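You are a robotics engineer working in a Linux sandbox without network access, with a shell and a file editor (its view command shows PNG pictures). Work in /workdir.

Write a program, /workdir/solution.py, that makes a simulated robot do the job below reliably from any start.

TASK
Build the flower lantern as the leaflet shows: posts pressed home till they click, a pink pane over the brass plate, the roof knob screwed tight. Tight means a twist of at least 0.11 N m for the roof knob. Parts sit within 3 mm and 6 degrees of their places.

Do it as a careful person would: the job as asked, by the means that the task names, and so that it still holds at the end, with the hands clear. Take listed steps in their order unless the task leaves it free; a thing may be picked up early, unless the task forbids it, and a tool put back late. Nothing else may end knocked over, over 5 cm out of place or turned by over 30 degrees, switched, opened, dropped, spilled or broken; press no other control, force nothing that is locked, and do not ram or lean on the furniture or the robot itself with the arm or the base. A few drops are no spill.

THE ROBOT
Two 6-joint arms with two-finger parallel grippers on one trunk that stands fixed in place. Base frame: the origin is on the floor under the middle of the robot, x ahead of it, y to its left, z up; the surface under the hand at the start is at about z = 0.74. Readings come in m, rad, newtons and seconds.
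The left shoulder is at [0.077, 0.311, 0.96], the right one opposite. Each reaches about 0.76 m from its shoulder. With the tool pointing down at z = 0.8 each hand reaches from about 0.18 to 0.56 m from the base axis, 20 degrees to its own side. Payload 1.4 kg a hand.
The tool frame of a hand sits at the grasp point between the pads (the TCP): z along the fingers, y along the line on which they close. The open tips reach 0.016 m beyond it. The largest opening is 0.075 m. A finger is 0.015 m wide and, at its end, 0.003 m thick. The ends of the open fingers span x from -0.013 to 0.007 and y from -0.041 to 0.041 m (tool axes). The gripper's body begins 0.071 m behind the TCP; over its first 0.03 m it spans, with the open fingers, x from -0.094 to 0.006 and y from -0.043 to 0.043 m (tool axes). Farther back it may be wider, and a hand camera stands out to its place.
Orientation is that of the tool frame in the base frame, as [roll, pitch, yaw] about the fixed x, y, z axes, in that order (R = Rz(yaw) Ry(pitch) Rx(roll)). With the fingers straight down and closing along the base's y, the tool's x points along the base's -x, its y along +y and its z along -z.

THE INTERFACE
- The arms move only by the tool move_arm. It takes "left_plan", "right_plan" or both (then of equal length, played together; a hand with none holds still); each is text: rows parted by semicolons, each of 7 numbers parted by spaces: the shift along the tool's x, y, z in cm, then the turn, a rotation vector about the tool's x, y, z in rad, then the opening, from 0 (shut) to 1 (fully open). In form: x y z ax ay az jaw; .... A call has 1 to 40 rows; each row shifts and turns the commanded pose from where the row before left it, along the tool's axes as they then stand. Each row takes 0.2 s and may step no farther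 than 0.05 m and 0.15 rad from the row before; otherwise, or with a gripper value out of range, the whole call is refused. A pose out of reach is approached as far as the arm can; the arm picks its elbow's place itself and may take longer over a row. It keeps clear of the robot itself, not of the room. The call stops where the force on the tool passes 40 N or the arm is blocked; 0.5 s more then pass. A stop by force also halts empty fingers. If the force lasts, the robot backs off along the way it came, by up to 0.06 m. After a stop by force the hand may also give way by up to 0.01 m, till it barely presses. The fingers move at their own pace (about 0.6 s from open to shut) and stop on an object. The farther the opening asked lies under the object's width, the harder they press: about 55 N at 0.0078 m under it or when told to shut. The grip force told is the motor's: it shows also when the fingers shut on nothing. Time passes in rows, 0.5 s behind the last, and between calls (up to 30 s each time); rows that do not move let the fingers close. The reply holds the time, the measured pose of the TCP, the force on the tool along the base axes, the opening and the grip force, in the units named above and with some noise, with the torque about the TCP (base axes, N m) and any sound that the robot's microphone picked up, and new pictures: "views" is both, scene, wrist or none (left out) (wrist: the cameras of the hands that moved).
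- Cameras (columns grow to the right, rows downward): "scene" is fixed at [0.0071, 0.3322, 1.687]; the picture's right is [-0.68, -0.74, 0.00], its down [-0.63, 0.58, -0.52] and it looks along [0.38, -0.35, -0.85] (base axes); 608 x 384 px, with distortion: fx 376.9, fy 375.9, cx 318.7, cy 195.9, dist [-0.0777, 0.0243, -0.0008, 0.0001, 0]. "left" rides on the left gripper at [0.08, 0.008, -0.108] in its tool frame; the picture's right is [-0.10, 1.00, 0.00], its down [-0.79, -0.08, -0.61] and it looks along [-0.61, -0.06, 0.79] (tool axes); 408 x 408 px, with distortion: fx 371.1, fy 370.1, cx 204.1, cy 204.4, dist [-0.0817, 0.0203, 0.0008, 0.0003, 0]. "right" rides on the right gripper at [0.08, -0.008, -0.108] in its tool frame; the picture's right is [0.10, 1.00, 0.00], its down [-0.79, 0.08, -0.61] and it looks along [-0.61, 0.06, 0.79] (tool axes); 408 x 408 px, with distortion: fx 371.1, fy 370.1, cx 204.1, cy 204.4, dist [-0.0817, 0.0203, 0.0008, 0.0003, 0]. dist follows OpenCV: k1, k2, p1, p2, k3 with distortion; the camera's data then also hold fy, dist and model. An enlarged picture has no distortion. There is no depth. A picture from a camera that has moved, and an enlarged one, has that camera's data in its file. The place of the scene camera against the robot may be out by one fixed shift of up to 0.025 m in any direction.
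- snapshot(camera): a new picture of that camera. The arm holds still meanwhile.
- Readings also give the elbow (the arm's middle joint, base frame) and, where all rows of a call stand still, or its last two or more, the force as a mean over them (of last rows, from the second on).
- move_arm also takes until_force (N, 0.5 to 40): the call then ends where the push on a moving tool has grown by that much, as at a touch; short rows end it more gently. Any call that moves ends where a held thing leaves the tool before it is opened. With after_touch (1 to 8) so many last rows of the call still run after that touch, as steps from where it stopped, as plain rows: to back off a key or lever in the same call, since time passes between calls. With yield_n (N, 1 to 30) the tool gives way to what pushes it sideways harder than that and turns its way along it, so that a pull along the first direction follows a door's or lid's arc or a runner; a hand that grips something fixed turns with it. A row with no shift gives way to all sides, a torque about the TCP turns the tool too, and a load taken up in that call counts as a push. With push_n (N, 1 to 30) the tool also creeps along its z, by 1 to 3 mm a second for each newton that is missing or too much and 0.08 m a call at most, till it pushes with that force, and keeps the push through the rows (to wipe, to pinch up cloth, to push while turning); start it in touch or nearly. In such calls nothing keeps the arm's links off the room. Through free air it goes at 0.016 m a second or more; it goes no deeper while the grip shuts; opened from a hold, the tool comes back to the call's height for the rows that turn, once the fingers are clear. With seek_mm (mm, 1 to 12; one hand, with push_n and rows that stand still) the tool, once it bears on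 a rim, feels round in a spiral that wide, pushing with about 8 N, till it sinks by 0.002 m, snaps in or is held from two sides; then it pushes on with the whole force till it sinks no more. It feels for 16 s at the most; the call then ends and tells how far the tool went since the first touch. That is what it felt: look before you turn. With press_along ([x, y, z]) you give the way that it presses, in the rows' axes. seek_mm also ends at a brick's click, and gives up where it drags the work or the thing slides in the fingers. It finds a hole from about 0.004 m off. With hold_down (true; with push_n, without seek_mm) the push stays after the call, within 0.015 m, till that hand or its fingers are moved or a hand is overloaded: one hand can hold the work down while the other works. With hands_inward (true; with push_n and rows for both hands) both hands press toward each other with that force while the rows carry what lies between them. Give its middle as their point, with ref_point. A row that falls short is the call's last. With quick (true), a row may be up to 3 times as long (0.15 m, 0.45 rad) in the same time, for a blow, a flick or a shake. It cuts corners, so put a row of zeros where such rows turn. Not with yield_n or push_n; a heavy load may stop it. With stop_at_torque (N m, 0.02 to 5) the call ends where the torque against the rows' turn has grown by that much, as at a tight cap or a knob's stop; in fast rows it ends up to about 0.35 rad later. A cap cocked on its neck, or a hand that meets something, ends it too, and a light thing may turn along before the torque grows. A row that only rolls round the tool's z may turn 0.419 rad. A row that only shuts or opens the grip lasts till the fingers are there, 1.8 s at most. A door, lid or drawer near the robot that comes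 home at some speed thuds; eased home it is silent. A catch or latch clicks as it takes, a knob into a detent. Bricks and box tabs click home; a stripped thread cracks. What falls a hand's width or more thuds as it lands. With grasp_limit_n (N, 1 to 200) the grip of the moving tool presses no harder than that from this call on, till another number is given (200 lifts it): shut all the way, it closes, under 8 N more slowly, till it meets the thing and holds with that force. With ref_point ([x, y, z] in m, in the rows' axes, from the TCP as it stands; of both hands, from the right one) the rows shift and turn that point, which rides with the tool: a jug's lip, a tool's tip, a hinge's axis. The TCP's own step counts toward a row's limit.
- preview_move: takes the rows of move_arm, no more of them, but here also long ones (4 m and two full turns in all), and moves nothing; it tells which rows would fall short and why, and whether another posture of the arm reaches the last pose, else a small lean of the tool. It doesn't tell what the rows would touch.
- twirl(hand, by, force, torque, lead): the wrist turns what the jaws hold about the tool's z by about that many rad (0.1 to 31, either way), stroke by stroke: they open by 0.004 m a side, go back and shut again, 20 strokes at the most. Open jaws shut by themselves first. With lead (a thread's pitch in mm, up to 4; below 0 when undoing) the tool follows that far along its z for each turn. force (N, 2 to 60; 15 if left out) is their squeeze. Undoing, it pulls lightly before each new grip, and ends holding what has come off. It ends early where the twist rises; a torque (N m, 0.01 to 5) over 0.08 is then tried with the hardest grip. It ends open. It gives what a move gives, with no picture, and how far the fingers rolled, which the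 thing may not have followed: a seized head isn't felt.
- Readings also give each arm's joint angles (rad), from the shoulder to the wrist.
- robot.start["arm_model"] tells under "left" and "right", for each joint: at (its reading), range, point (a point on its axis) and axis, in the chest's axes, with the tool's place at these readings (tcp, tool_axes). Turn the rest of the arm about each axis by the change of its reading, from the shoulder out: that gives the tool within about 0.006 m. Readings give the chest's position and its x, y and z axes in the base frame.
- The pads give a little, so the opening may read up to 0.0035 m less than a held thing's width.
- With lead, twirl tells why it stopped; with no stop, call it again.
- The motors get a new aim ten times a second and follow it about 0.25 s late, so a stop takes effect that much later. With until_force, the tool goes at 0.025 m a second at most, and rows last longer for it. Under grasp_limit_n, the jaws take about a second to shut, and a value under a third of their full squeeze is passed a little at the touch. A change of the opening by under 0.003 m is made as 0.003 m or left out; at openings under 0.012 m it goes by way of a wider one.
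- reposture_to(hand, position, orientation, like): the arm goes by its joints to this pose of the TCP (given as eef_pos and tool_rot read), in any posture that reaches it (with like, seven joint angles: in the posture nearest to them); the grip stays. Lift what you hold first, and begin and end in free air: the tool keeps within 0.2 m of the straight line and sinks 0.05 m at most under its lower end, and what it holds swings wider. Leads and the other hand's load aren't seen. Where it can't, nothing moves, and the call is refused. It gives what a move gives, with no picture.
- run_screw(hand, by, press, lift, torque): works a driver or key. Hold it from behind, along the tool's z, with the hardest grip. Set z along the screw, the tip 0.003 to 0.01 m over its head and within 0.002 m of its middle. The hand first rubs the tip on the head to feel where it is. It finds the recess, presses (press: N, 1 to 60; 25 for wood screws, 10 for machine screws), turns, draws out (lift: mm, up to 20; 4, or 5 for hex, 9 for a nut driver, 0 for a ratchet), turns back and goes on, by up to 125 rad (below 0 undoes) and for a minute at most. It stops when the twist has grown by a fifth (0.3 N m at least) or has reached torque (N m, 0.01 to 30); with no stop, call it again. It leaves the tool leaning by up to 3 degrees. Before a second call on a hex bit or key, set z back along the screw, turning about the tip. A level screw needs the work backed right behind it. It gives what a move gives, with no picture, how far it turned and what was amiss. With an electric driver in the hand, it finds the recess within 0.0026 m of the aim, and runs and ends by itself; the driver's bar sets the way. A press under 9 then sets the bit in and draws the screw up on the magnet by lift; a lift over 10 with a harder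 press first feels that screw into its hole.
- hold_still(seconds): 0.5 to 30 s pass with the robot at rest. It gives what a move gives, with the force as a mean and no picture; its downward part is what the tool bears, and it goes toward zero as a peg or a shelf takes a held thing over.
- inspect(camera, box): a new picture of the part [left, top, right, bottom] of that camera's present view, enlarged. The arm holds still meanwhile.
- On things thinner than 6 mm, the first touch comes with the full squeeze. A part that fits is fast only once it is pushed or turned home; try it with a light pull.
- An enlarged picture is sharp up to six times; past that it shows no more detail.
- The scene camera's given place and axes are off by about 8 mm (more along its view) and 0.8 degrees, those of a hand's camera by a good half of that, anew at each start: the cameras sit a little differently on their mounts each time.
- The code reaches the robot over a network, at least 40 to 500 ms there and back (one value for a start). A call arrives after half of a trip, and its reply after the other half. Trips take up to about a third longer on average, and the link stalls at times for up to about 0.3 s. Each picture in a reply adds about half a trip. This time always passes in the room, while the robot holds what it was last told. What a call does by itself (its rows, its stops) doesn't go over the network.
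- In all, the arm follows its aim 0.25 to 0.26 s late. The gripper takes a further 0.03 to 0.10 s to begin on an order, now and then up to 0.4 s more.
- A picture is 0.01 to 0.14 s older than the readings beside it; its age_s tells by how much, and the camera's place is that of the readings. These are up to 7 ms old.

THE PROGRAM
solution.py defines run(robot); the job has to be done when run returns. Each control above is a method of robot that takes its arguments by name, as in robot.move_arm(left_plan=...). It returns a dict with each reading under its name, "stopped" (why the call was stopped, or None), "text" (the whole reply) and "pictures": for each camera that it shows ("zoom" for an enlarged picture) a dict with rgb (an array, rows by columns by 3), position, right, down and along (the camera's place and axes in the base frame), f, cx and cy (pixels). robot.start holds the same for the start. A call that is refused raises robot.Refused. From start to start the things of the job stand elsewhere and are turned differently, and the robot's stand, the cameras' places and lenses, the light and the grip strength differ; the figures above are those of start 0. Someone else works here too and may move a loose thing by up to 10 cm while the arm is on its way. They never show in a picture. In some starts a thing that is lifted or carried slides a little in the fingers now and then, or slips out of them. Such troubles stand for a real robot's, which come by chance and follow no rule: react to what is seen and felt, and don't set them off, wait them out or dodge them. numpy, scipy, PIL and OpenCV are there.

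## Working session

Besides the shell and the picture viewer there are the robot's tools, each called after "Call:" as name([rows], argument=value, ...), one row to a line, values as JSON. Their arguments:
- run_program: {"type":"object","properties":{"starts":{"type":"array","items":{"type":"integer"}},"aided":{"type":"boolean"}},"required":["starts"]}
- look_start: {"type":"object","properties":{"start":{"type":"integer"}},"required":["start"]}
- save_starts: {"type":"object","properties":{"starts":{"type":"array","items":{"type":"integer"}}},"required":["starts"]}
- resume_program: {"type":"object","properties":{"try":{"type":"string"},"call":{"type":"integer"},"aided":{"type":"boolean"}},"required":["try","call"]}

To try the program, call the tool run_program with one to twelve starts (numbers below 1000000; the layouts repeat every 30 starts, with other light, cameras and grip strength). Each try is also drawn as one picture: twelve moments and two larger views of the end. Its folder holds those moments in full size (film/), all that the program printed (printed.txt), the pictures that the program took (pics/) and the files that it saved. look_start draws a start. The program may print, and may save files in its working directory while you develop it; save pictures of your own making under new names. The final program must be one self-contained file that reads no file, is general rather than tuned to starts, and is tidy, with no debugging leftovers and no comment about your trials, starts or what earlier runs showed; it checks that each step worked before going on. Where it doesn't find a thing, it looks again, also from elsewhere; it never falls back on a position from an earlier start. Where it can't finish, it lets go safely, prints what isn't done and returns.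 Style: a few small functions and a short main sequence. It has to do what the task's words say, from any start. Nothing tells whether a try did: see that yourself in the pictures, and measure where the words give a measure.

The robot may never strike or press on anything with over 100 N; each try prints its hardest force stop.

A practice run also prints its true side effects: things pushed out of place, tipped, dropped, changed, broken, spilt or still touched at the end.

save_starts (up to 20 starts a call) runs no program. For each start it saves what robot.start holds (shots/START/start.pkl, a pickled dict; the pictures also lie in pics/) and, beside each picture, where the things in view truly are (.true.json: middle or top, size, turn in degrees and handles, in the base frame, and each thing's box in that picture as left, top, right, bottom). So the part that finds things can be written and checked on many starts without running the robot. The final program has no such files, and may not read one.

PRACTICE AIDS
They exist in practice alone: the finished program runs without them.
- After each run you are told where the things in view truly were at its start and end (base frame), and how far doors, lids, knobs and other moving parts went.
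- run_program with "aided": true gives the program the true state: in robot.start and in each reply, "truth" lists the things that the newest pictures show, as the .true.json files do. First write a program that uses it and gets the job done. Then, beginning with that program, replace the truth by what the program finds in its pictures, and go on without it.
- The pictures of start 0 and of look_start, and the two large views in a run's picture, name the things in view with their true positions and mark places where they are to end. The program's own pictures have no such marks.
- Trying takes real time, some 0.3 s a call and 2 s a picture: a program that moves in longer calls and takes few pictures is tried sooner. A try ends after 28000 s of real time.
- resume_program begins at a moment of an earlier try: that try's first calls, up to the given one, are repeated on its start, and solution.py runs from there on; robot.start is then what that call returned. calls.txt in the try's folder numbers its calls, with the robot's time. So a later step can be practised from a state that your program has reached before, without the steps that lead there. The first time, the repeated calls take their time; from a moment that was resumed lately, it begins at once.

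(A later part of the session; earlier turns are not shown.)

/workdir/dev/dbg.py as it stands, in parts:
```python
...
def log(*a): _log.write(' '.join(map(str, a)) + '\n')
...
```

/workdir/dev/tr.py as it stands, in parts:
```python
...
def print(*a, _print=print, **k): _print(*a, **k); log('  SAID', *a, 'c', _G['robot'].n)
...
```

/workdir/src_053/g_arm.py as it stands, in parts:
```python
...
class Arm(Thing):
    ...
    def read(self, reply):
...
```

```bash
cd /workdir/runs; grep -v "^  settled base" 054_start321/log.txt | awk '/##### panes/{p=1} p' | tail -n +60 | cut -c1-190 | head -120
```

```text
  entered 0.0,-0.6,86.1,-0.3,-0.1,-0.3 -0.2,-0.9,1.8
  n0557 watch r board 143/146  -0.3,0.0,-0.2,0.0,-0.0,-0.2 | base 32/62 0.2,-0.0,-0.0,-0.0,0.0,0.0 | pane 32/39 -0.0,-0.0,0.0,-0.0,0.0,-0.0
  n0560 watch r board 85/88  0.1,-0.3,-0.2,0.1,-0.0,0.0 | base 31/62 -0.0,0.4,-0.0,-0.0,0.0,0.1 | pane 18/24 -0.0,0.0,-0.0,0.0,0.0,-0.0
  n0564 watch r board 50/51  -0.0,-0.3,-0.2,0.1,-0.0,0.1 | base 35/71 -0.0,-0.1,-0.0,-0.0,-0.0,0.1 | pane 8/14 0.0,-0.0,-0.0,0.0,-0.0,0.0
  pushed 5 0.2,0.5,-0.2,-0.0,-0.0,-0.1 0.6,0.6,6.9
  sunk 0.2,0.5,-0.2,-0.0,-0.0,-0.1 0.6,0.6,6.9
  n0569 release r board 106/116  -0.2,-0.0,0.1,0.0,-0.0,-0.1 | base 37/68 -0.1,-0.2,0.0,-0.0,0.0,-0.1
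  settled pane 0.80 -0.0,0.0,-0.2,0.1,0.1,-0.2
  FINAL pane 0.7,0.2,0.0,-0.0,0.0,-0.2
== pane c 569 t 938.1
  chose right  tilt 10.0 -19.6,0.0,75.0 headings -0.0,0.6
  n0570 pick r board 93/96  0.1,0.9,0.1,-0.2,0.0,-0.0
  settled pane 0.79 0.1,-0.7,0.0,1.6,-0.2,-0.1
  n0576 pick r board 85/85  0.7,0.8,0.5,-0.0,0.2,-0.1
  picked True 0.0024 1.6,0.1,1.5,-0.1,0.0,0.1
  n0581 watch r board 323/341  0.2,0.5,-0.3,-0.1,-0.0,-0.0 | base 28/37 0.1,0.3,-0.0,0.0,0.0,-0.1 | pane 38/54 -0.0,-0.0,0.0,0.0,0.0,-0.0
  n0585 watch r board 379/400  0.3,0.2,0.0,-0.0,0.1,-0.1 | base 49/71 0.1,0.2,-0.0,0.0,-0.0,0.1 | pane 87/104 -0.0,0.1,-0.0,-0.0,-0.0,-0.1
  n0594 watch r board 382/402  -0.4,-0.4,-0.1,0.1,-0.0,0.3 | base 55/70 -0.0,0.1,-0.0,0.0,-0.0,0.0 | pane 91/109 -0.0,0.1,0.0,0.1,0.0,-0.0
  aligned 0.4,-0.1,100.8,-0.2,-0.0,-0.1 -1.6,-1.3,-0.4
  pushed 5 -0.9,-1.0,93.6,-0.2,0.2,-0.2 2.2,0.7,0.1
  pushed 5 -0.8,-0.7,85.7,-0.2,0.2,-0.1 0.8,0.7,0.9
  n0599 watch r board 281/294  0.1,0.2,-0.2,-0.0,-0.0,-0.1 | base 33/45 -0.0,-0.4,0.0,0.0,-0.0,-0.1 | pane 29/46 -0.0,-0.0,0.0,-0.0,0.0,0.0
  entered -0.8,-0.2,86.0,-0.2,0.2,0.1 0.8,0.7,0.9
  n0603 watch r board 214/229  0.3,0.6,0.2,-0.0,0.0,-0.2 | base 37/55 -0.1,-0.1,0.0,0.0,-0.0,0.1 | pane 17/30 0.0,0.0,-0.0,-0.0,-0.0,0.0
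  n0607 watch r board 175/184  0.1,-0.1,-0.3,0.0,0.0,-0.0 | base 51/76 0.2,0.2,-0.0,-0.0,-0.0,0.0 | pane 5/18 0.0,0.0,-0.0,-0.0,-0.0,-0.0
  SHIFTED -0.0,-0.0,-16.5,0.0,0.0,-0.0
  n0610 watch r board 162/167  0.4,0.1,0.1,0.0,0.1,-0.0 | base 48/83 0.0,0.1,0.0,0.0,-0.0,0.1 | pane 0/3 0.0,0.0,0.0,0.0,0.0,0.0
  pushed 5 -1.2,0.6,-13.5,0.1,-0.0,-0.0 -0.5,-0.4,1.5
  SAID Trying again, as the pane found nothing to stand on. c 612
  FIND ['pane', 'base'] c 612
  n0614 look_from l board 182/200  0.1,0.4,-0.3,-0.1,0.0,0.0
  n0616 look_from l board 190/196  0.2,0.9,-0.2,-0.2,0.1,0.0
  n0618 look_from l board 180/186  -0.4,-0.7,0.1,0.1,-0.0,0.1
  located base lead 1.00 1.00 3 on None -124.7,-45.9,11.2 lean 0.1 yaw 0.4
##### panes c 619 cpu 239 real 2154
== pane c 619 t 1016.6
  FINAL pane 0.1,-0.5,-0.0,0.0,-0.0,-0.0
== pane c 619 t 1016.6
  FINAL pane -1.0,0.2,0.0,0.0,0.0,0.3
== pane c 619 t 1016.6
  FINAL pane 0.7,0.2,0.0,-0.0,0.0,-0.2
== pane c 619 t 1016.6
  chose right  tilt 10.0 -21.3,0.0,89.7 headings -0.8,0.6
  SHIFTED -0.1,0.1,-6.0,0.1,0.0,0.0
  n0622 watch r board 355/373  0.4,0.4,0.2,-0.1,0.0,-0.0 | base 29/37 0.1,0.6,0.0,0.0,0.0,0.0 | pane 30/56 -0.0,0.0,0.0,0.0,0.0,-0.0
  n0626 watch r board 444/464  0.1,-0.1,0.2,0.1,0.0,0.1 | base 50/71 -0.1,-0.0,0.0,0.0,-0.0,0.1 | pane 65/126 -0.1,0.2,-0.0,0.1,0.0,-0.1
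  n0633 watch r board 422/454  0.0,-0.3,-0.1,0.1,0.0,0.2 | base 52/73 0.2,0.1,0.0,0.0,-0.0,-0.0 | pane 78/128 -0.1,0.2,-0.1,0.1,0.1,-0.1
  aligned -0.3,-0.7,100.2,-0.1,0.2,-0.2 -0.9,-0.5,0.1
  pushed 5 -0.1,-0.9,92.3,-0.1,0.2,-0.2 0.6,0.9,1.5
  pushed 5 0.4,-0.3,84.6,-0.1,0.2,-0.1 -0.7,0.0,1.0
  n0638 watch r board 302/320  0.0,0.0,0.2,0.0,-0.1,-0.1 | base 30/38 -0.0,0.0,0.0,-0.0,0.0,-0.1 | pane 28/44 -0.0,-0.1,0.0,-0.0,0.0,-0.0
  entered 0.6,-0.5,84.5,-0.2,0.1,0.0 -0.7,0.0,1.0
  n0642 watch r board 252/271  0.4,0.4,0.7,0.0,0.0,-0.2 | base 32/44 -0.0,-0.2,0.0,0.0,0.0,0.1 | pane 15/30 -0.0,-0.0,0.0,-0.0,0.0,0.0
  n0646 watch r board 197/216  -0.0,-0.1,0.4,0.0,-0.0,0.0 | base 40/57 0.1,0.2,0.0,0.0,0.0,0.1 | pane 8/14 -0.0,-0.0,0.0,-0.0,0.0,0.0
  n0649 watch r board 179/192  -0.2,-0.5,0.3,0.1,-0.0,0.1 | base 46/61 -0.1,-0.2,0.0,-0.0,-0.0,0.1 | pane 5/9 -0.0,-0.0,0.0,-0.0,0.0,0.0
  pushed 5 0.2,0.2,-4.2,-0.1,-0.1,-0.3 -0.8,-0.4,1.7
  pushed 8 0.1,0.3,-12.8,-0.0,-0.1,-0.3 -0.6,-0.6,3.8
  SAID Trying again, as the pane found nothing to stand on. c 652
  FIND ['pane', 'base'] c 652
  n0654 look_from l board 171/197  -0.1,0.2,-0.2,-0.1,-0.0,0.1
  n0656 look_from l board 182/190  0.4,0.2,-0.3,-0.1,0.1,0.1
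  n0658 look_from l board 186/191  -0.6,-0.5,-0.2,0.0,-0.1,0.1
  located base lead 1.00 1.00 3 on None -124.7,-45.9,11.3 lean 0.1 yaw 0.4
##### panes c 659 cpu 252 real 2260
== pane c 659 t 1087.6
  FINAL pane 0.1,-0.5,-0.0,0.0,-0.0,-0.0
== pane c 659 t 1087.6
  FINAL pane -1.0,0.2,0.0,0.0,0.0,0.3
== pane c 659 t 1087.6
  FINAL pane 0.7,0.2,0.0,-0.0,0.0,-0.2
== pane c 659 t 1087.6
  chose right  tilt 10.2 -21.3,0.2,95.7 headings -0.2,0.8
  n0662 watch r board 365/380  0.3,0.7,0.2,-0.1,0.0,-0.1 | base 29/37 -0.0,0.5,0.0,0.0,0.0,0.0 | pane 32/56 0.1,0.1,0.0,0.1,-0.0,0.0
  n0671 watch r board 438/465  -0.2,-0.4,0.2,0.1,0.0,0.2 | base 45/71 -0.1,0.3,0.0,0.0,-0.0,0.1 | pane 68/123 -0.0,0.2,0.0,0.1,0.0,0.0
  n0678 watch r board 422/452  0.3,0.7,0.2,-0.0,0.0,-0.2 | base 49/76 0.2,-0.3,-0.0,0.0,-0.0,0.0 | pane 73/123 -0.1,0.0,-0.0,-0.0,0.0,-0.0
  n0684 watch r board 426/454  -0.1,-0.1,0.1,0.0,-0.0,0.1 | base 59/73 -0.0,0.2,0.0,0.0,-0.0,-0.1 | pane 74/126 -0.2,0.1,-0.1,0.1,0.1,-0.2
  aligned 0.5,-0.6,100.3,-0.2,0.1,-0.1 1.4,-0.1,-2.1
  pushed 5 0.2,-0.7,93.6,-0.2,0.1,-0.1 3.7,0.8,2.0
  pushed 5 0.0,-0.9,86.6,-0.2,-0.0,-0.1 1.5,0.2,0.7
  n0689 watch r board 305/323  -0.1,0.2,0.1,-0.0,-0.1,-0.0 | base 31/37 -0.1,-0.0,0.0,0.0,0.0,-0.1 | pane 27/44 -0.0,-0.1,-0.0,-0.0,0.0,-0.0
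  entered 0.3,-0.8,86.5,-0.2,-0.1,-0.1 1.5,0.2,0.7
  n0692 watch r board 259/276  -0.2,0.2,0.3,0.0,-0.1,-0.0 | base 33/43 0.0,-0.2,0.0,0.0,0.0,0.1 | pane 17/31 -0.0,-0.0,-0.0,-0.0,0.0,-0.0
  n0696 watch r board 205/222  0.1,0.2,0.4,0.0,0.0,-0.1 | base 43/55 0.0,0.0,0.0,0.0,-0.0,0.1 | pane 12/16 -0.0,-0.0,0.0,-0.0,0.0,0.0
  n0699 watch r board 176/188  -0.0,0.2,0.4,0.0,-0.0,-0.0 | base 48/65 0.1,-0.0,0.0,0.0,-0.0,0.0 | pane 4/8 0.0,0.0,0.0,-0.0,-0.0,-0.0
  pushed 5 -0.8,-0.1,-4.8,-0.0,0.1,-0.2 -2.9,-0.4,-0.5
  pushed 8 -0.7,-0.2,-13.6,-0.1,0.2,-0.2 0.2,0.4,2.0
  SAID Trying again, as the pane found nothing to stand on. c 702
  FIND ['pane', 'base'] c 702
  n0704 look_from l board 174/198  -0.1,-0.2,-0.2,0.0,-0.0,0.1
  n0706 look_from l board 182/191  0.1,0.5,-0.1,-0.1,0.0,0.1
  n0708 look_from l board 184/189  -0.4,-0.5,-0.2,0.0,-0.1,0.1
  located base lead 1.00 1.00 3 on None -124.7,-45.9,11.3 lean 0.1 yaw 0.4
##### panes c 709 cpu 266 real 2376
== pane c 709 t 1171.0
  FINAL pane 0.1,-0.5,-0.0,0.0,-0.0,-0.0
== pane c 709 t 1171.0
  FINAL pane -1.0,0.2,0.0,0.0,0.0,0.3
== pane c 709 t 1171.0
  FINAL pane 0.7,0.2,0.0,-0.0,0.0,-0.2
== pane c 709 t 1171.0
  chose right  tilt 10.2 -21.7,0.2,95.5 headings -0.6,1.0
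  n0712 watch r board 380/387  0.2,0.6,-0.0,-0.1,-0.0,-0.1 | base 33/40 0.0,0.6,0.0,0.0,0.0,0.0 | pane 32/56 -0.0,-0.0,-0.0,-0.0,0.0,-0.0
  n0718 watch r board 444/468  0.2,0.1,0.1,-0.0,0.1,0.1 | base 54/73 -0.2,0.1,0.0,0.0,-0.0,0.0 | pane 71/127 -0.1,0.3,-0.0,0.2,0.1,-0.0
  n0723 watch r board 431/458  -0.0,-0.4,-0.1,0.0,0.0,0.2 | base 51/73 0.1,0.1,0.0,0.0,-0.0,-0.0 | pane 77/127 -0.0,0.1,0.0,0.0,0.0,-0.1
  n0733 watch r board 430/455  0.1,0.2,0.1,0.1,-0.0,-0.1 | base 55/73 0.1,-0.2,-0.0,0.0,0.0,0.0 | pane 70/127 -0.2,0.2,-0.1,0.1,0.2,-0.1
  aligned 0.2,0.4,100.8,0.1,0.1,0.1 -2.0,-1.2,-2.0
  pushed 5 -0.9,0.4,94.4,0.1,0.2,0.2 0.2,-0.4,0.3
  pushed 5 -1.1,0.5,86.2,0.1,0.3,0.2 0.7,0.4,1.4
  n0738 watch r board 311/323  -0.1,-0.2,0.2,0.0,-0.1,0.0 | base 28/36 -0.1,0.1,0.0,0.0,0.0,-0.0 | pane 27/44 -0.0,-0.0,0.0,-0.0,0.0,0.0
  entered -0.7,-0.1,86.0,-0.1,0.3,0.3 0.7,0.4,1.4
  n0742 watch r board 259/276  -0.1,-0.6,0.2,0.1,-0.0,0.1 | base 31/44 -0.1,0.0,0.0,0.0,-0.0,0.1 | pane 20/31 -0.0,-0.0,0.0,-0.0,0.0,-0.0
  n0745 watch r board 206/222  -0.1,-0.3,0.1,0.1,-0.0,0.1 | base 41/54 0.0,-0.1,0.0,0.0,-0.0,0.1 | pane 8/17 -0.0,-0.1,-0.0,-0.0,0.0,-0.0
  n0748 watch r board 180/191  -0.0,-0.3,0.1,0.1,-0.0,-0.0 | base 47/64 0.0,-0.0,0.0,0.0,-0.0,0.0 | pane 4/8 0.0,0.0,0.0,-0.0,-0.0,0.0
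  pushed 5 -0.7,-0.1,-4.3,-0.3,0.1,-0.2 2.0,0.2,1.7
  pushed 8 -0.7,0.0,-13.0,-0.3,0.1,-0.2 0.4,-2.3,2.1
  SAID Stopped, as the pane found nothing to stand on. Not done: panes, frame and roof, knob. c 751
== aside pane c 751
  chose right  tilt 10.5 -21.5,0.2,95.4 headings 1.6,0.9
  n0753 watch r board 174/187  0.3,-0.1,0.3,0.0,0.0,0.1 | base 49/64 0.3,0.3,0.0,-0.0,0.0,-0.2 | pane 41/57 -0.0,-0.1,0.0,-0.0,0.0,-0.1
  pushed 5 -1.5,0.9,-3.6,0.3,0.2,-0.1 -3.4,-0.4,0.4
```

View /workdir/runs/054_start321/film.png

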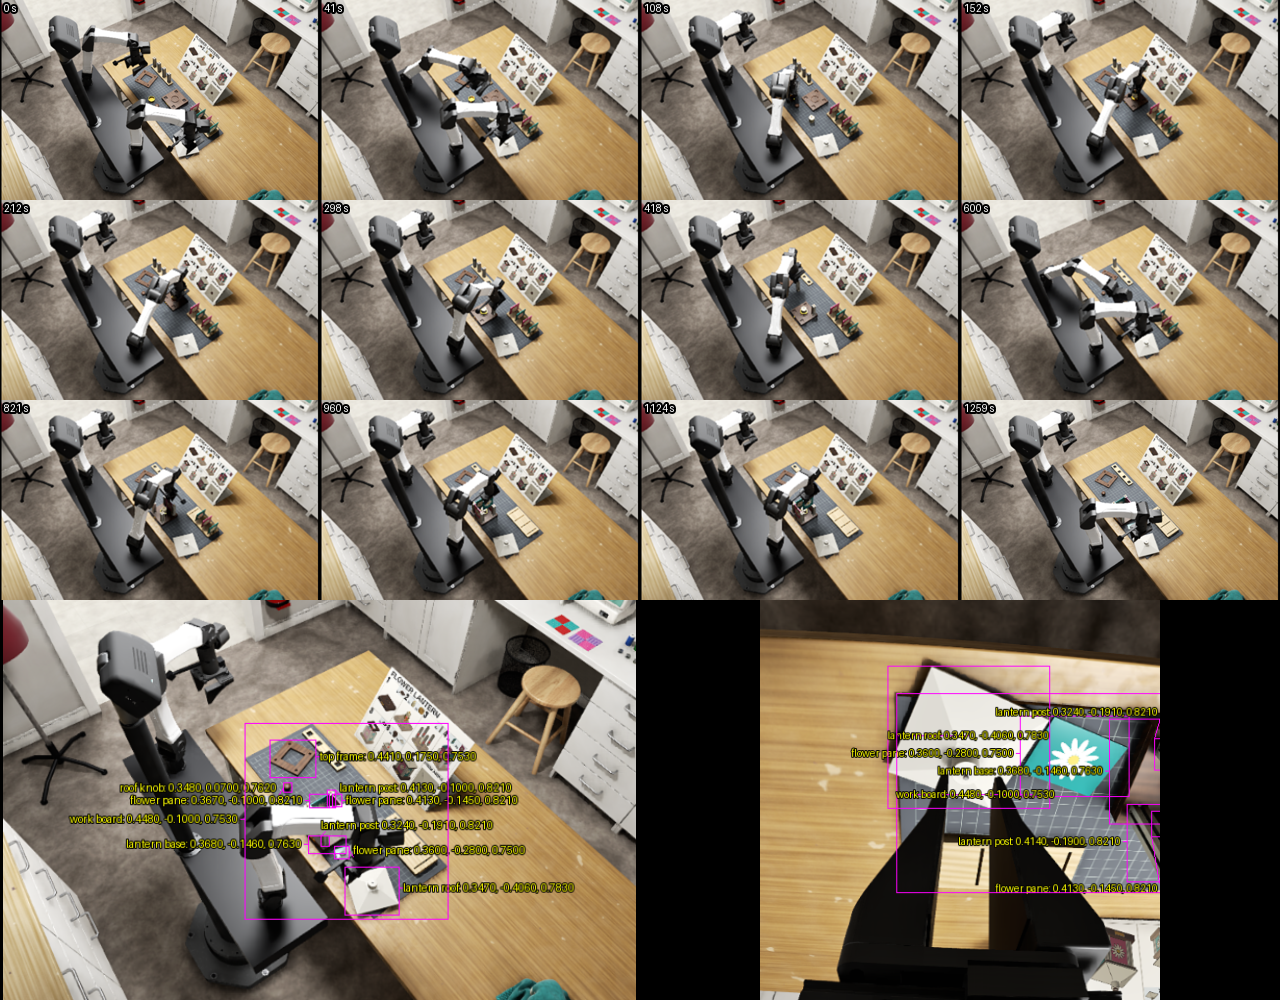

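```bash
cd /workdir/runs; grep -v "^  settled base" 054_start151/log.txt | awk '/##### cup/{p=1} p' | cut -c1-190 | grep -v "  settled" | head -90; sed -n '/^class Fit/,$p' ../src/d_vision.py
```

```text
##### cup and candle c 37 cpu 188 real 997
== cup c 37 t 72.7
  chose right  tilt 50.0 -6.0,-3.4,23.6 headings 28.8,30.0
  n0038 pick r board 30/34  1.6,0.0,0.1,0.0,0.2,-0.2
  n0042 pick r board 11/11 ADRIFT 0.0,0.0,0.0,0.0,0.0,0.0
  picked True 0.0432 0.4,-0.0,-0.3,-0.5,-1.0,-0.3
  SHIFTED 0.1,0.1,-0.7,-0.3,0.4,-0.0
  n0046 watch r board 32/33  0.3,-0.8,1.7,0.1,0.3,0.0 | base 144/176 -0.1,0.2,0.0,0.0,-0.0,0.2 | cup 38/67 -0.1,-0.1,0.2,-0.1,0.2,-0.0
  n0050 watch r board 22/23  0.8,0.6,0.1,-0.1,0.2,-0.1 | base 150/211 0.1,-0.4,0.0,0.0,0.0,0.0 | cup 72/139 -0.1,0.1,0.0,-0.3,0.1,0.0
  n0055 watch r board 21/24  0.5,0.2,0.1,-0.0,0.1,0.0 | base 155/211 0.1,-0.1,0.0,0.0,-0.0,-0.1 | cup 74/139 0.0,-0.1,0.0,-0.1,0.0,-0.0
  aligned -0.0,0.1,8.6,-0.1,-0.0,-0.0 3.2,2.2,-5.6
  pushed 5 6.0,3.6,3.8,0.8,-1.6,0.0 -4.6,-2.5,6.0
  SHIFTED 0.1,0.0,2.1,0.0,0.0,-0.0
  n0058 watch r board 0/0 ADRIFT -0.7,-0.7,-0.5,0.2,-0.1,-0.0 | base 139/159 0.6,1.0,-0.0,0.0,0.0,0.1 | cup 16/35 0.0,-0.0,0.1,0.0,0.0,-0.0
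  SHIFTED 0.0,-0.0,1.7,-0.1,-0.0,0.0
  n0068 watch r board 27/28  0.8,-0.2,0.2,0.1,0.2,-0.1 | base 179/262 -1.2,-0.7,0.0,0.0,-0.0,0.0 | cup 30/69 0.1,-0.1,-0.0,-0.2,-0.2,-0.0
  n0074 watch r board 26/27  0.1,-0.8,0.0,0.2,0.0,0.1 | base 172/251 -0.3,-0.1,0.0,0.0,-0.0,-0.1 | cup 33/69 -0.0,0.0,0.0,-0.1,-0.1,0.0
  aligned 0.4,-0.2,8.8,-0.0,-0.2,-0.0 -1.1,-1.7,-1.2
    c76 move_arm {'push_n': 5, 'seek_mm': 4} the right tool went since the first touch: [0.004, 0.0034, -0.0069] | stopped in row 5 (right hand): it sank and bears again, or is held from two
  pushed 5 9.2,4.7,1.9,1.5,-2.3,-0.0 -0.7,0.0,1.5
    c77 move_arm {'push_n': 5, 'seek_mm': 4} the right tool went since the first touch: [-0.0044, -0.0037, -0.0009]
  pushed 5 3.5,5.4,1.1,4.3,-9.5,0.0 -1.9,-1.4,12.5
  SHIFTED -0.7,-0.4,0.6,-3.9,6.6,0.2
  n0078 watch r board 0/0 ADRIFT -2.4,-0.5,0.6,0.1,-0.4,-0.2 | base 59/80 -0.4,-0.3,0.0,0.0,0.0,0.3 | cup 10/11 -0.0,0.0,-0.0,-0.0,0.0,0.0
  SHIFTED 0.2,0.1,-17.0,-0.0,0.0,-0.0
  n0090 watch r board 0/0 ADRIFT 0.9,1.6,0.2,-0.3,0.1,-0.1 | base 130/240 0.2,-1.1,0.0,-0.0,0.0,-0.0 | cup 17/25 0.0,-0.0,-0.0,-0.0,-0.1,-0.0
  SHIFTED 0.0,-0.1,-7.4,-0.1,-0.0,-0.0
  n0098 watch r board 24/33  0.8,-0.7,0.1,0.1,0.2,0.0 | base 83/275 -1.1,-0.3,0.0,0.0,-0.0,0.1 | cup 90/96 -0.0,-0.2,0.1,-0.1,0.1,-0.1
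  n0104 watch r board 37/46  0.4,-0.6,0.0,0.1,0.1,0.0 | base 85/274 -1.1,-0.1,0.0,0.0,-0.0,0.3 | cup 86/146 -0.0,0.0,-0.0,-0.0,0.0,0.0
  aligned -0.1,0.1,8.0,0.0,0.0,-0.0 1.7,0.0,-3.4
    c106 move_arm {'push_n': 5, 'seek_mm': 4} the right tool went since the first touch: [0.0034, 0.0017, -0.0052] | stopped in row 5 (right hand): it sank and bears again, or is held from t
  pushed 5 8.4,6.6,-16.9,1.6,-3.8,-0.0 -1.7,-0.3,2.2
    c107 move_arm {'push_n': 5, 'seek_mm': 4} the right tool went since the first touch: [-0.0055, -0.0072, -0.0001]
  pushed 5 4.6,0.2,-17.0,2.8,-5.0,0.0 -4.3,-0.7,14.1
  n0108 watch r board 0/0 ADRIFT -0.2,0.0,0.0,-0.0,-0.0,0.0 | base 11/90 0.1,0.0,-0.0,0.0,-0.0,0.1 | cup 0/0 0.0,0.0,0.0,0.0,0.0,0.0
  entered 4.6,0.2,-16.8,2.8,-5.1,0.0 -4.3,-0.7,14.1
  sunk 4.6,0.2,-16.8,2.8,-5.1,0.0 -4.3,-0.7,14.1
    c111 move_arm {} heard: thud, thud
  n0112 release r board 0/0 ADRIFT 0.0,0.0,0.0,0.0,0.0,0.0 | base 0/0 0.0,0.0,0.0,0.0,0.0,0.0
  SAID Trying again, as the cup is not where it was put. c 112
  FIND ['cup'] c 112
  n0113 look_from r board 142/148  0.1,0.0,-0.5,0.0,-0.0,-0.1
  n0115 look_from r board 346/365  -1.4,-0.3,0.2,0.3,-0.3,-0.2
  n0117 look_from r board 119/137  0.8,-1.1,0.4,0.2,0.3,0.0
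  located cup lead 0.03 0.45 3 on None 70.7,476.7,14.0 lean 90.2 yaw 176.0
  n0120 look_from l board 7/14 ADRIFT 0.0,0.0,0.0,0.0,0.0,0.0
  n0122 look_from l board 0/0 ADRIFT 0.0,0.0,0.0,0.0,0.0,0.0
  n0124 look_from l board 74/74  -1.7,-0.8,0.2,0.2,0.0,0.0
  located cup lead 0.23 0.23 6 on None 95.7,198.5,21.7 lean 90.0 yaw 14.5
  n0126 look_from l board 161/167  1.3,-0.7,-0.2,0.1,0.2,0.2
  n0128 look_from l board 239/239  -0.3,0.4,-0.4,0.0,-0.1,-0.2
  n0130 look_from l board 233/240  0.1,0.2,0.2,0.1,0.0,-0.2
  n0132 look_from l board 330/337  -0.0,0.0,-0.1,0.0,-0.0,0.0
  n0134 look_from l board 344/353  -0.5,0.3,-0.2,-0.0,-0.1,-0.1
  n0136 look_from l board 365/384  0.2,0.1,0.2,-0.0,0.0,0.1
  n0138 look_from l board 225/254  1.3,0.3,0.3,-0.1,0.2,0.2
  n0141 look_from r board 204/245  0.1,0.3,-0.4,-0.0,-0.1,-0.0
  n0143 look_from r board 200/205  -0.0,0.7,0.2,-0.2,0.0,0.1
  n0145 look_from r board 192/205  0.1,1.0,0.1,-0.2,0.0,0.1
  n0147 look_from r board 244/273  0.2,-0.1,0.0,-0.0,0.0,0.1
  n0149 look_from r board 273/291  -0.3,0.1,-0.3,-0.0,-0.1,-0.1
  n0151 look_from r board 343/384  -0.4,0.1,0.1,0.0,-0.1,-0.2
  n0153 look_from r board 314/338  -0.4,-0.6,-0.1,0.1,-0.1,0.1
  located cup lead 0.43 0.32 20 on None -32.8,-26.7,33.9 lean 0.2 yaw -0.0
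##### cup and candle c 154 cpu 266 real 1393
== cup c 154 t 361.4
  chose right  tilt 10.0 -1.4,-0.8,25.0 headings 30.0,31.3
  n0155 pick r board 86/106  0.4,0.7,-0.1,-0.0,0.0,-0.2
  n0158 pick r board 45/66  0.5,-0.3,-0.1,0.1,0.1,0.1
  picked True 0.0426 0.0,-0.0,-0.6,0.1,0.0,0.0
  n0162 watch r board 68/75  0.5,-0.8,-0.1,0.1,0.1,0.2 | base 32/161 0.8,-0.3,-0.0,0.0,0.0,0.6 | cup 37/55 0.0,-0.0,0.0,-0.0,-0.0,-0.0
  SAID Trying again, as the base is not where it was. c 162
  FIND ['base'] c 162
  n0164 look_from l board 167/198  1.6,0.8,-1.1,-0.2,0.2,0.2
  n0166 look_from l board 80/96  -0.0,0.8,0.1,-0.1,0.0,0.1
  n0168 look_from l board 188/250  0.1,0.8,-0.5,-0.3,0.2,0.1
  located base lead 0.64 1.49 3 on None -32.7,-26.1,11.7 lean 0.2 yaw 1.5
##### cup and candle c 169 cpu 280 real 1448
== cup c 169 t 416.5
  chose right  tilt 9.9 -1.0,-0.7,25.3 headings 0.3,31.5
  n0172 watch r board 84/84  0.2,-0.1,0.1,0.0,0.0,-0.1 | base 131/154 0.0,0.2,0.0,0.0,-0.0,0.0 | cup 42/55 0.0,-0.0,0.0,-0.1,0.0,-0.0
  n0177 watch r board 74/74  0.5,0.2,0.5,0.0,0.1,0.0 | base 147/187 -0.1,-0.0,0.0,0.0,-0.0,0.0 | cup 64/102 -0.0,-0.0,0.0,-0.1,-0.0,-0.0
  aligned 0.1,-0.3,7.2,-0.4,0.0,0.0 -1.4,-0.8,-2.2
  pushed 5 0.4,-0.0,0.3,-0.4,0.1,-0.0 -2.8,-0.7,3.7
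  pushed 5 0.5,-0.4,-0.0,-0.4,0.1,-0.0 0.6,-0.1,7.7
  n0181 watch r board 64/64  -0.3,0.3,-0.7,-0.0,-0.1,-0.0 | base 135/154 0.1,0.0,-0.0,0.0,0.0,-0.0 | cup 34/45 -0.0,-0.0,-0.0,-0.0,0.0,-0.0
  entered 0.4,-0.1,0.6,-0.4,0.0,-0.0 0.6,-0.1,7.7
  sunk 0.4,-0.1,0.6,-0.4,0.0,-0.0 0.6,-0.1,7.7
  n0185 release r board 98/98  0.5,0.9,0.9,-0.1,0.1,-0.1 | base 143/169 0.0,-0.1,-0.0,0.0,-0.0,0.0
  FINAL cup 0.9,0.3,0.0,0.0,-0.0,-0.0
class Fit:
    """Adjusts poses till things lie on the pictures' edges.

    `free` maps each thing or camera that may move to how far it may be off: six deviations or their covariance.
    """

    def __init__(self, free, others=()):
        self.nodes, self.others, self.edges = list(free), others, []
        self.expected = [node.local.copy() for node in free]
        self.prior = block_diag(*(np.linalg.inv(doubt) if doubt.ndim > 1 else np.diag(doubt ** -2)
                                  for doubt in free.values()))

    def refine(self, views, things, radii, anchors=()):
        """Looks for the things' edges within each radius in turn; the anchors are in their places already."""
        others = list(dict.fromkeys([*things, *anchors, *self.others]))
        for radius in radii:
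            found = [Edges(view, thing, others, min(radius, 3) if thing in anchors else radius)
                     for view in views for thing in [*things, *anchors]]
            self.edges = [edges for edges in found if len(edges.index)]
            for narrowing in np.geomspace(0.7, 0.2, 5):
                self.improve(narrowing)
        return self

    def undo(self):
        for node, local in zip(self.nodes, self.expected):
            node.local = local

    def improve(self, narrowing):
        astray = np.concatenate([step_of(inv(local) @ node.local) for node, local in zip(self.nodes, self.expected)])
        H, g = self.prior, -self.prior @ astray
        for edges in self.edges:
            scale = max(0.7, narrowing * edges.radius)
            rows, misses, weights = edges.equations(scale)
            J = np.zeros((len(rows), len(g)))
            for i, node in enumerate(self.nodes):
                sign = (node in edges.thing.chain()) - (node in edges.view.chain())
                R, p = node.T[:3, :3], node.T[:3, 3]
                J[:, 6 * i:6 * i + 6] = sign * np.c_[rows[:, :3] @ R, (rows[:, 3:] - np.cross(p, rows[:, :3])) @ R]
            weights = weights / max(1.0, scale) ** 2
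            H, g = H + J.T @ (weights[:, None] * J), g + J.T @ (weights * misses)
        self.covariance = np.linalg.inv(H)
        for node, step in zip(self.nodes, (self.covariance @ g).reshape(-1, 6)):
            node.local = node.local @ nudge(step)

    def doubt(self, node):
        i = 6 * self.nodes.index(node)
        return self.covariance[i:i + 6, i:i + 6]

    def support(self, *things):
        """How many of the things' pieces lie on an edge, and how many were looked for."""
        hits = [np.abs(edges.miss) < 1 for edges in self.edges if edges.thing in things]
        return sum(int(hit.sum()) for hit in hits), sum(len(hit) for hit in hits)

    def share(self, *things):
        hits, sought = self.support(*things)
        return hits / (sought + 3)

    def evidence(self):
        """How well those pieces lie on edges that would move in the picture if the things rose or sank."""
        total = 0
        for edges in self.edges:
            rows, _, votes = edges.equations(1.6)
            crowd = (np.linalg.norm(edges.origin - edges.origin[:, None], axis=2) < 5) @ edges.weight
            total += np.minimum(1, 2 * MM * np.abs(rows[:, 2])) / np.maximum(crowd, 1) @ (votes - 0.3 * edges.weight)
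        return total
```

View /workdir/runs/054_start151/film.png

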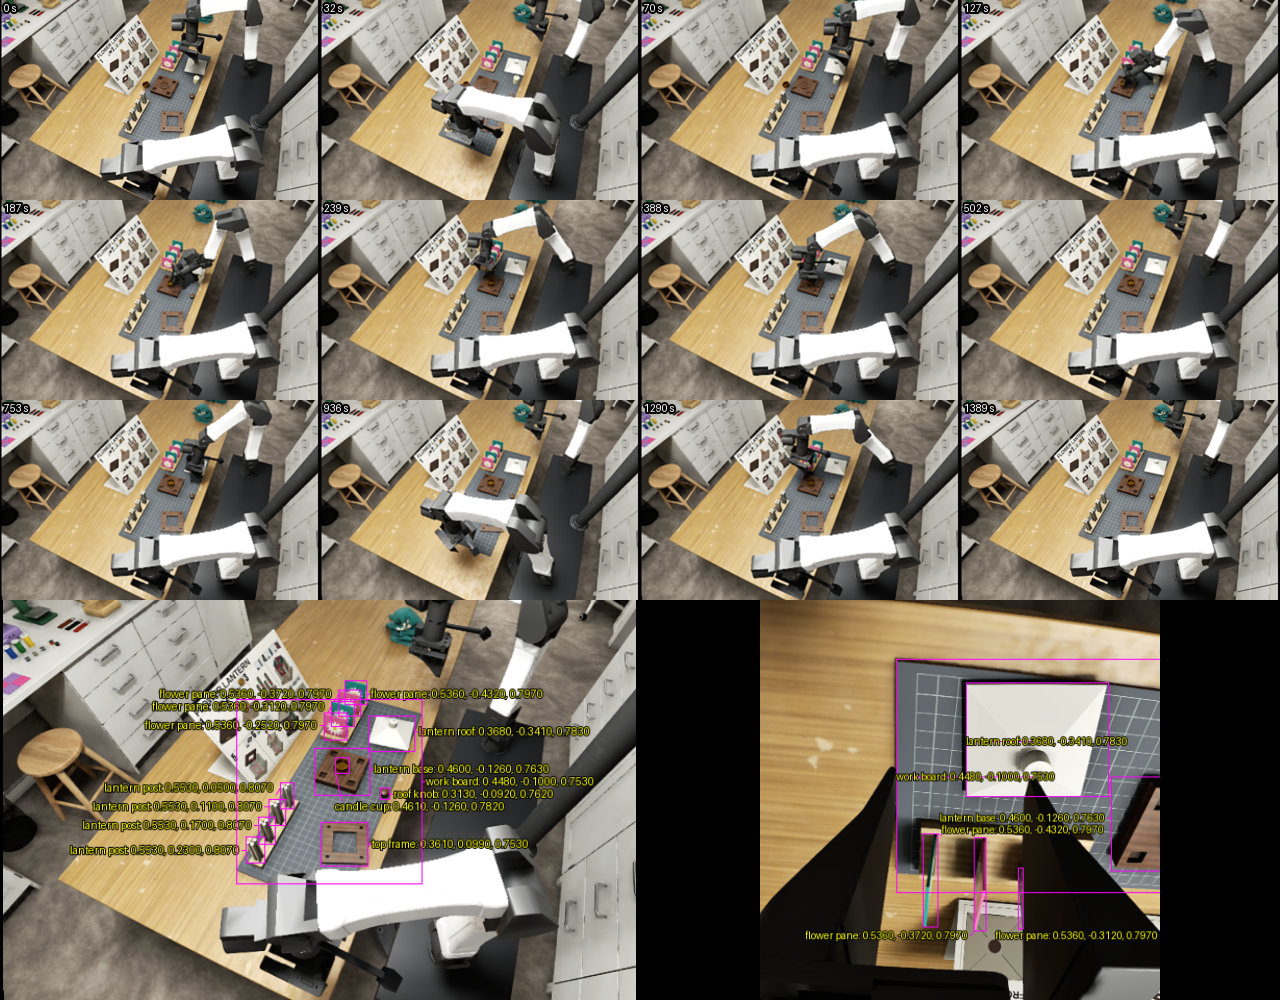

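```bash
cd /workdir/runs; python3 - <<'E'
import glob,re
for f in sorted(glob.glob('05[014]*/log.txt')):
    L=[l for l in open(f).read().split('\n') if 'settled' not in l]; part=None; last=None
    for i,l in enumerate(L):
        if l.startswith('== '): part=l.split()[1]
        if l.startswith('##### knob'): part='knob'
        w=l.split()
        if w and w[0] in('picked','aligned','entered','pushed','chose'): last=w[0]
        if w and w[0]=='SHIFTED':
            d=[float(x) for x in w[1].split(',')]
            if max(map(abs,d))>2.5:
                nx=L[i+1].split('|')[-1].split()[:2]; pv=L[i-1].split()[:2]
                print(f[:12],part,'after',last,pv,w[1],nx)
E
ls -la 054*/rec.pkl | head -3
```

```text
050_start107 post after picked ['picked', 'True'] 0.6,0.2,-3.0,0.1,0.2,-0.0 ['post', '90/110']
050_start107 frame after picked ['picked', 'True'] -0.2,-0.3,-2.9,0.3,0.1,-0.0 ['frame', '101/114']
050_start112 candle after picked ['picked', 'True'] -0.2,0.1,-5.7,-0.2,-0.2,0.0 ['candle', '46/53']
050_start112 post after chose ['n0252', 'pick'] -0.3,-0.2,-8.1,-0.2,0.2,-0.2 ['SHIFTED', '0.8,-0.2,-0.0,-0.1,-0.2,-0.1']
050_start112 post after pushed ['pushed', '5'] -2.8,0.1,-0.8,0.1,2.4,0.1 ['post', '96/141']
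050_start112 pane after chose ['n0405', 'pick'] -0.7,-0.0,-2.8,0.1,0.4,-0.1 ['picked', 'True']
050_start114 post after pushed ['pushed', '5'] 3.4,-0.3,0.3,-0.1,-1.6,0.1 ['post', '58/87']
050_start114 post after picked ['picked', 'True'] 0.8,0.0,-3.5,0.1,0.2,-0.1 ['post', '123/141']
050_start114 pane after picked ['picked', 'True'] -1.1,-0.1,-4.7,0.1,0.3,0.0 ['pane', '59/65']
050_start115 post after pushed ['pushed', '5'] -5.4,-0.1,0.9,-0.1,4.9,0.0 ['post', '56/90']
050_start115 post after chose ['n0290', 'pick'] -1.0,0.1,2.8,0.0,0.3,0.0 ['picked', 'True']
050_start115 post after chose ['n0345', 'pick'] -1.4,0.3,-2.7,0.2,0.5,-0.0 ['picked', 'True']
050_start115 post after picked ['picked', 'True'] 0.1,0.4,3.1,0.2,0.0,-0.1 ['post', '77/106']
050_start117 post after chose ['n0316', 'pick'] 0.3,-0.5,-5.3,-0.4,-0.5,0.1 ['picked', 'True']
050_start117 pane after picked ['picked', 'True'] -0.4,0.2,-4.7,0.2,0.1,-0.0 ['pane', '57/65']
051_start120 cup after pushed ['pushed', '5'] 0.7,-0.5,1.5,-1.6,-2.9,0.0 ['cup', '40/45']
051_start120 aside after picked ['picked', 'True'] 0.1,-0.0,-4.6,-0.0,-0.0,0.0 ['knob', '11/17']
051_start120 pane after picked ['picked', 'True'] -0.8,-0.2,-6.1,0.0,0.3,-0.1 ['pane', '64/67']
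051_start121 post after picked ['picked', 'True'] 0.4,0.5,-2.7,0.4,-0.3,-0.1 ['post', '93/108']
051_start122 post after pushed ['pushed', '5'] -0.0,-0.2,3.2,-0.1,0.0,0.0 ['post', '54/95']
051_start122 post after chose ['n0392', 'pick'] -0.2,0.1,-2.9,0.0,0.1,-0.1 ['picked', 'True']
051_start122 post after picked ['picked', 'True'] -0.3,0.4,3.1,0.2,-0.1,0.0 ['post', '92/139']
051_start123 post after picked ['picked', 'True'] 2.4,-0.1,-9.1,-0.0,-0.8,-0.0 ['post', '76/103']
051_start123 post after picked ['picked', 'True'] 0.6,0.1,-3.0,0.1,0.2,-0.0 ['post', '90/110']
051_start124 pane after entered ['n0379', 'watch'] -0.0,0.2,-2.8,-0.2,-0.0,-0.0 ['pane', '8/10']
051_start125 post after chose ['n0209', 'pick'] -0.4,0.3,-2.6,0.2,-0.0,0.0 ['picked', 'True']
051_start125 post after chose ['n0352', 'pick'] -0.6,0.1,-3.3,0.0,0.1,-0.1 ['picked', 'True']
051_start125 post after picked ['picked', 'True'] -0.1,0.3,3.4,0.2,0.2,-0.1 ['post', '111/140']
051_start127 frame after picked ['picked', 'True'] 0.4,0.0,-4.7,0.2,-0.9,-0.1 ['frame', '123/133']
051_start128 post after chose ['n0271', 'pick'] -0.1,0.2,-2.8,0.1,0.1,-0.1 ['picked', 'True']
051_start128 post after picked ['picked', 'True'] 0.0,0.4,3.0,0.3,-0.1,-0.0 ['post', '102/142']
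051_start131 knob after picked ['picked', 'True'] 0.0,-0.1,-15.1,0.0,0.0,-0.0 ['knob', '11/29']
054_start141 post after picked ['n0154', 'watch'] 0.1,-0.1,3.1,-0.0,-0.0,-0.0 ['post', '67/129']
054_start141 post after pushed ['n0183', 'watch'] -0.2,-0.1,-3.3,-0.1,0.0,0.0 ['post', '79/129']
054_start141 post after pushed ['pushed', '5'] -0.0,-0.2,3.4,-0.0,0.0,0.0 ['post', '58/93']
054_start141 post after chose ['n0203', 'pick'] -0.4,0.6,-7.0,0.4,0.0,-0.1 ['picked', 'True']
054_start143 post after pushed ['pushed', '5'] 0.2,-0.1,3.5,-0.1,-0.0,-0.0 ['post', '68/106']
054_start143 post after pushed ['n0199', 'watch'] 0.1,-0.1,3.4,-0.1,-0.0,-0.0 ['post', '86/130']
054_start143 post after pushed ['pushed', '5'] -7.8,-0.4,0.5,-0.3,7.1,-0.0 ['post', '65/90']
054_start143 post after pushed ['n0206', 'watch'] -0.0,-0.1,-4.7,0.0,0.0,-0.0 ['post', '62/114']
054_start150 aside after picked ['picked', 'True'] -0.1,-0.2,-5.7,0.0,0.0,0.0 ['knob', '15/18']
054_start150 post after pushed ['pushed', '5'] 0.2,-4.2,0.8,-4.5,-0.2,-0.0 ['post', '57/89']
054_start151 cup after pushed ['pushed', '5'] -0.7,-0.4,0.6,-3.9,6.6,0.2 ['cup', '10/11']
054_start151 cup after pushed ['n0078', 'watch'] 0.2,0.1,-17.0,-0.0,0.0,-0.0 ['cup', '17/25']
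054_start151 cup after pushed ['n0090', 'watch'] 0.0,-0.1,-7.4,-0.1,-0.0,-0.0 ['cup', '90/96']
054_start152 post after chose ['n0337', 'pick'] -0.4,0.2,-2.8,0.1,0.1,-0.0 ['picked', 'True']
054_start152 post after picked ['picked', 'True'] 0.0,0.1,2.9,0.0,0.0,-0.0 ['post', '80/104']
054_start316 knob after picked ['picked', 'True'] -4.7,-2.6,1.4,-0.3,0.5,-0.0 ['knob', '29/34']
054_start321 post after chose ['n0209', 'pick'] -0.1,-0.0,-6.8,0.0,-0.1,0.1 ['SHIFTED', '-1.5,0.1,-3.0,-0.0,0.3,0.0']
054_start321 post after chose ['SHIFTED', '-0.1,-0.0,-6.8,0.0,-0.1,0.1'] -1.5,0.1,-3.0,-0.0,0.3,0.0 ['picked', 'True']
054_start321 pane after entered ['n0607', 'watch'] -0.0,-0.0,-16.5,0.0,0.0,-0.0 ['pane', '0/3']
054_start321 pane after chose ['chose', 'right'] -0.1,0.1,-6.0,0.1,0.0,0.0 ['pane', '30/56']
054_start326 post after chose ['n0152', 'pick'] 0.1,0.2,-2.8,0.1,-0.1,0.0 ['SHIFTED', '-1.8,0.2,2.6,0.1,0.7,0.0']
054_start326 post after chose ['SHIFTED', '0.1,0.2,-2.8,0.1,-0.1,0.0'] -1.8,0.2,2.6,0.1,0.7,0.0 ['picked', 'True']
054_start329 post after picked ['n0227', 'watch'] 0.2,-0.1,-4.1,-0.0,-0.0,-0.0 ['post', '100/123']
054_start329 post after picked ['n0236', 'watch'] 0.3,-0.2,3.4,-0.1,-0.1,-0.0 ['post', '111/123']
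054_start329 post after pushed ['pushed', '5'] 0.0,-0.2,-4.0,-0.1,0.0,-0.1 ['post', '61/85']
-rw-r--r-- 1 agent agent 47575034 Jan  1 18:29 054_start139/rec.pkl
-rw-r--r-- 1 agent agent 56665953 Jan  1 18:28 054_start141/rec.pkl
-rw-r--r-- 1 agent agent 52863425 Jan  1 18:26 054_start143/rec.pkl
```

```bash
cd /workdir; ls; wc -l src/*.py; ls runs | tail -20
```

```text
dev
pics
runs
shots
solution.py
solution_052.py
src
src_036
src_044
src_048
src_049
src_050
src_051
src_052
src_053
start0
v
   94 src/a_geom.py
  130 src/b_shape.py
  151 src/c_kit.py
  196 src/d_vision.py
   68 src/e_grid.py
  110 src/f_chain.py
  128 src/g_arm.py
  102 src/h_parts.py
  106 src/i_world.py
  212 src/k_plan.py
  218 src/l_find.py
  369 src/m_handle.py
   84 src/n_job.py
 1968 total
052_start316
052_start319
052_start321
052_start323
052_start324
052_start326
052_start328
052_start329
054_start139
054_start141
054_start143
054_start150
054_start151
054_start152
054_start154
054_start316
054_start319
054_start321
054_start326
054_start329
```

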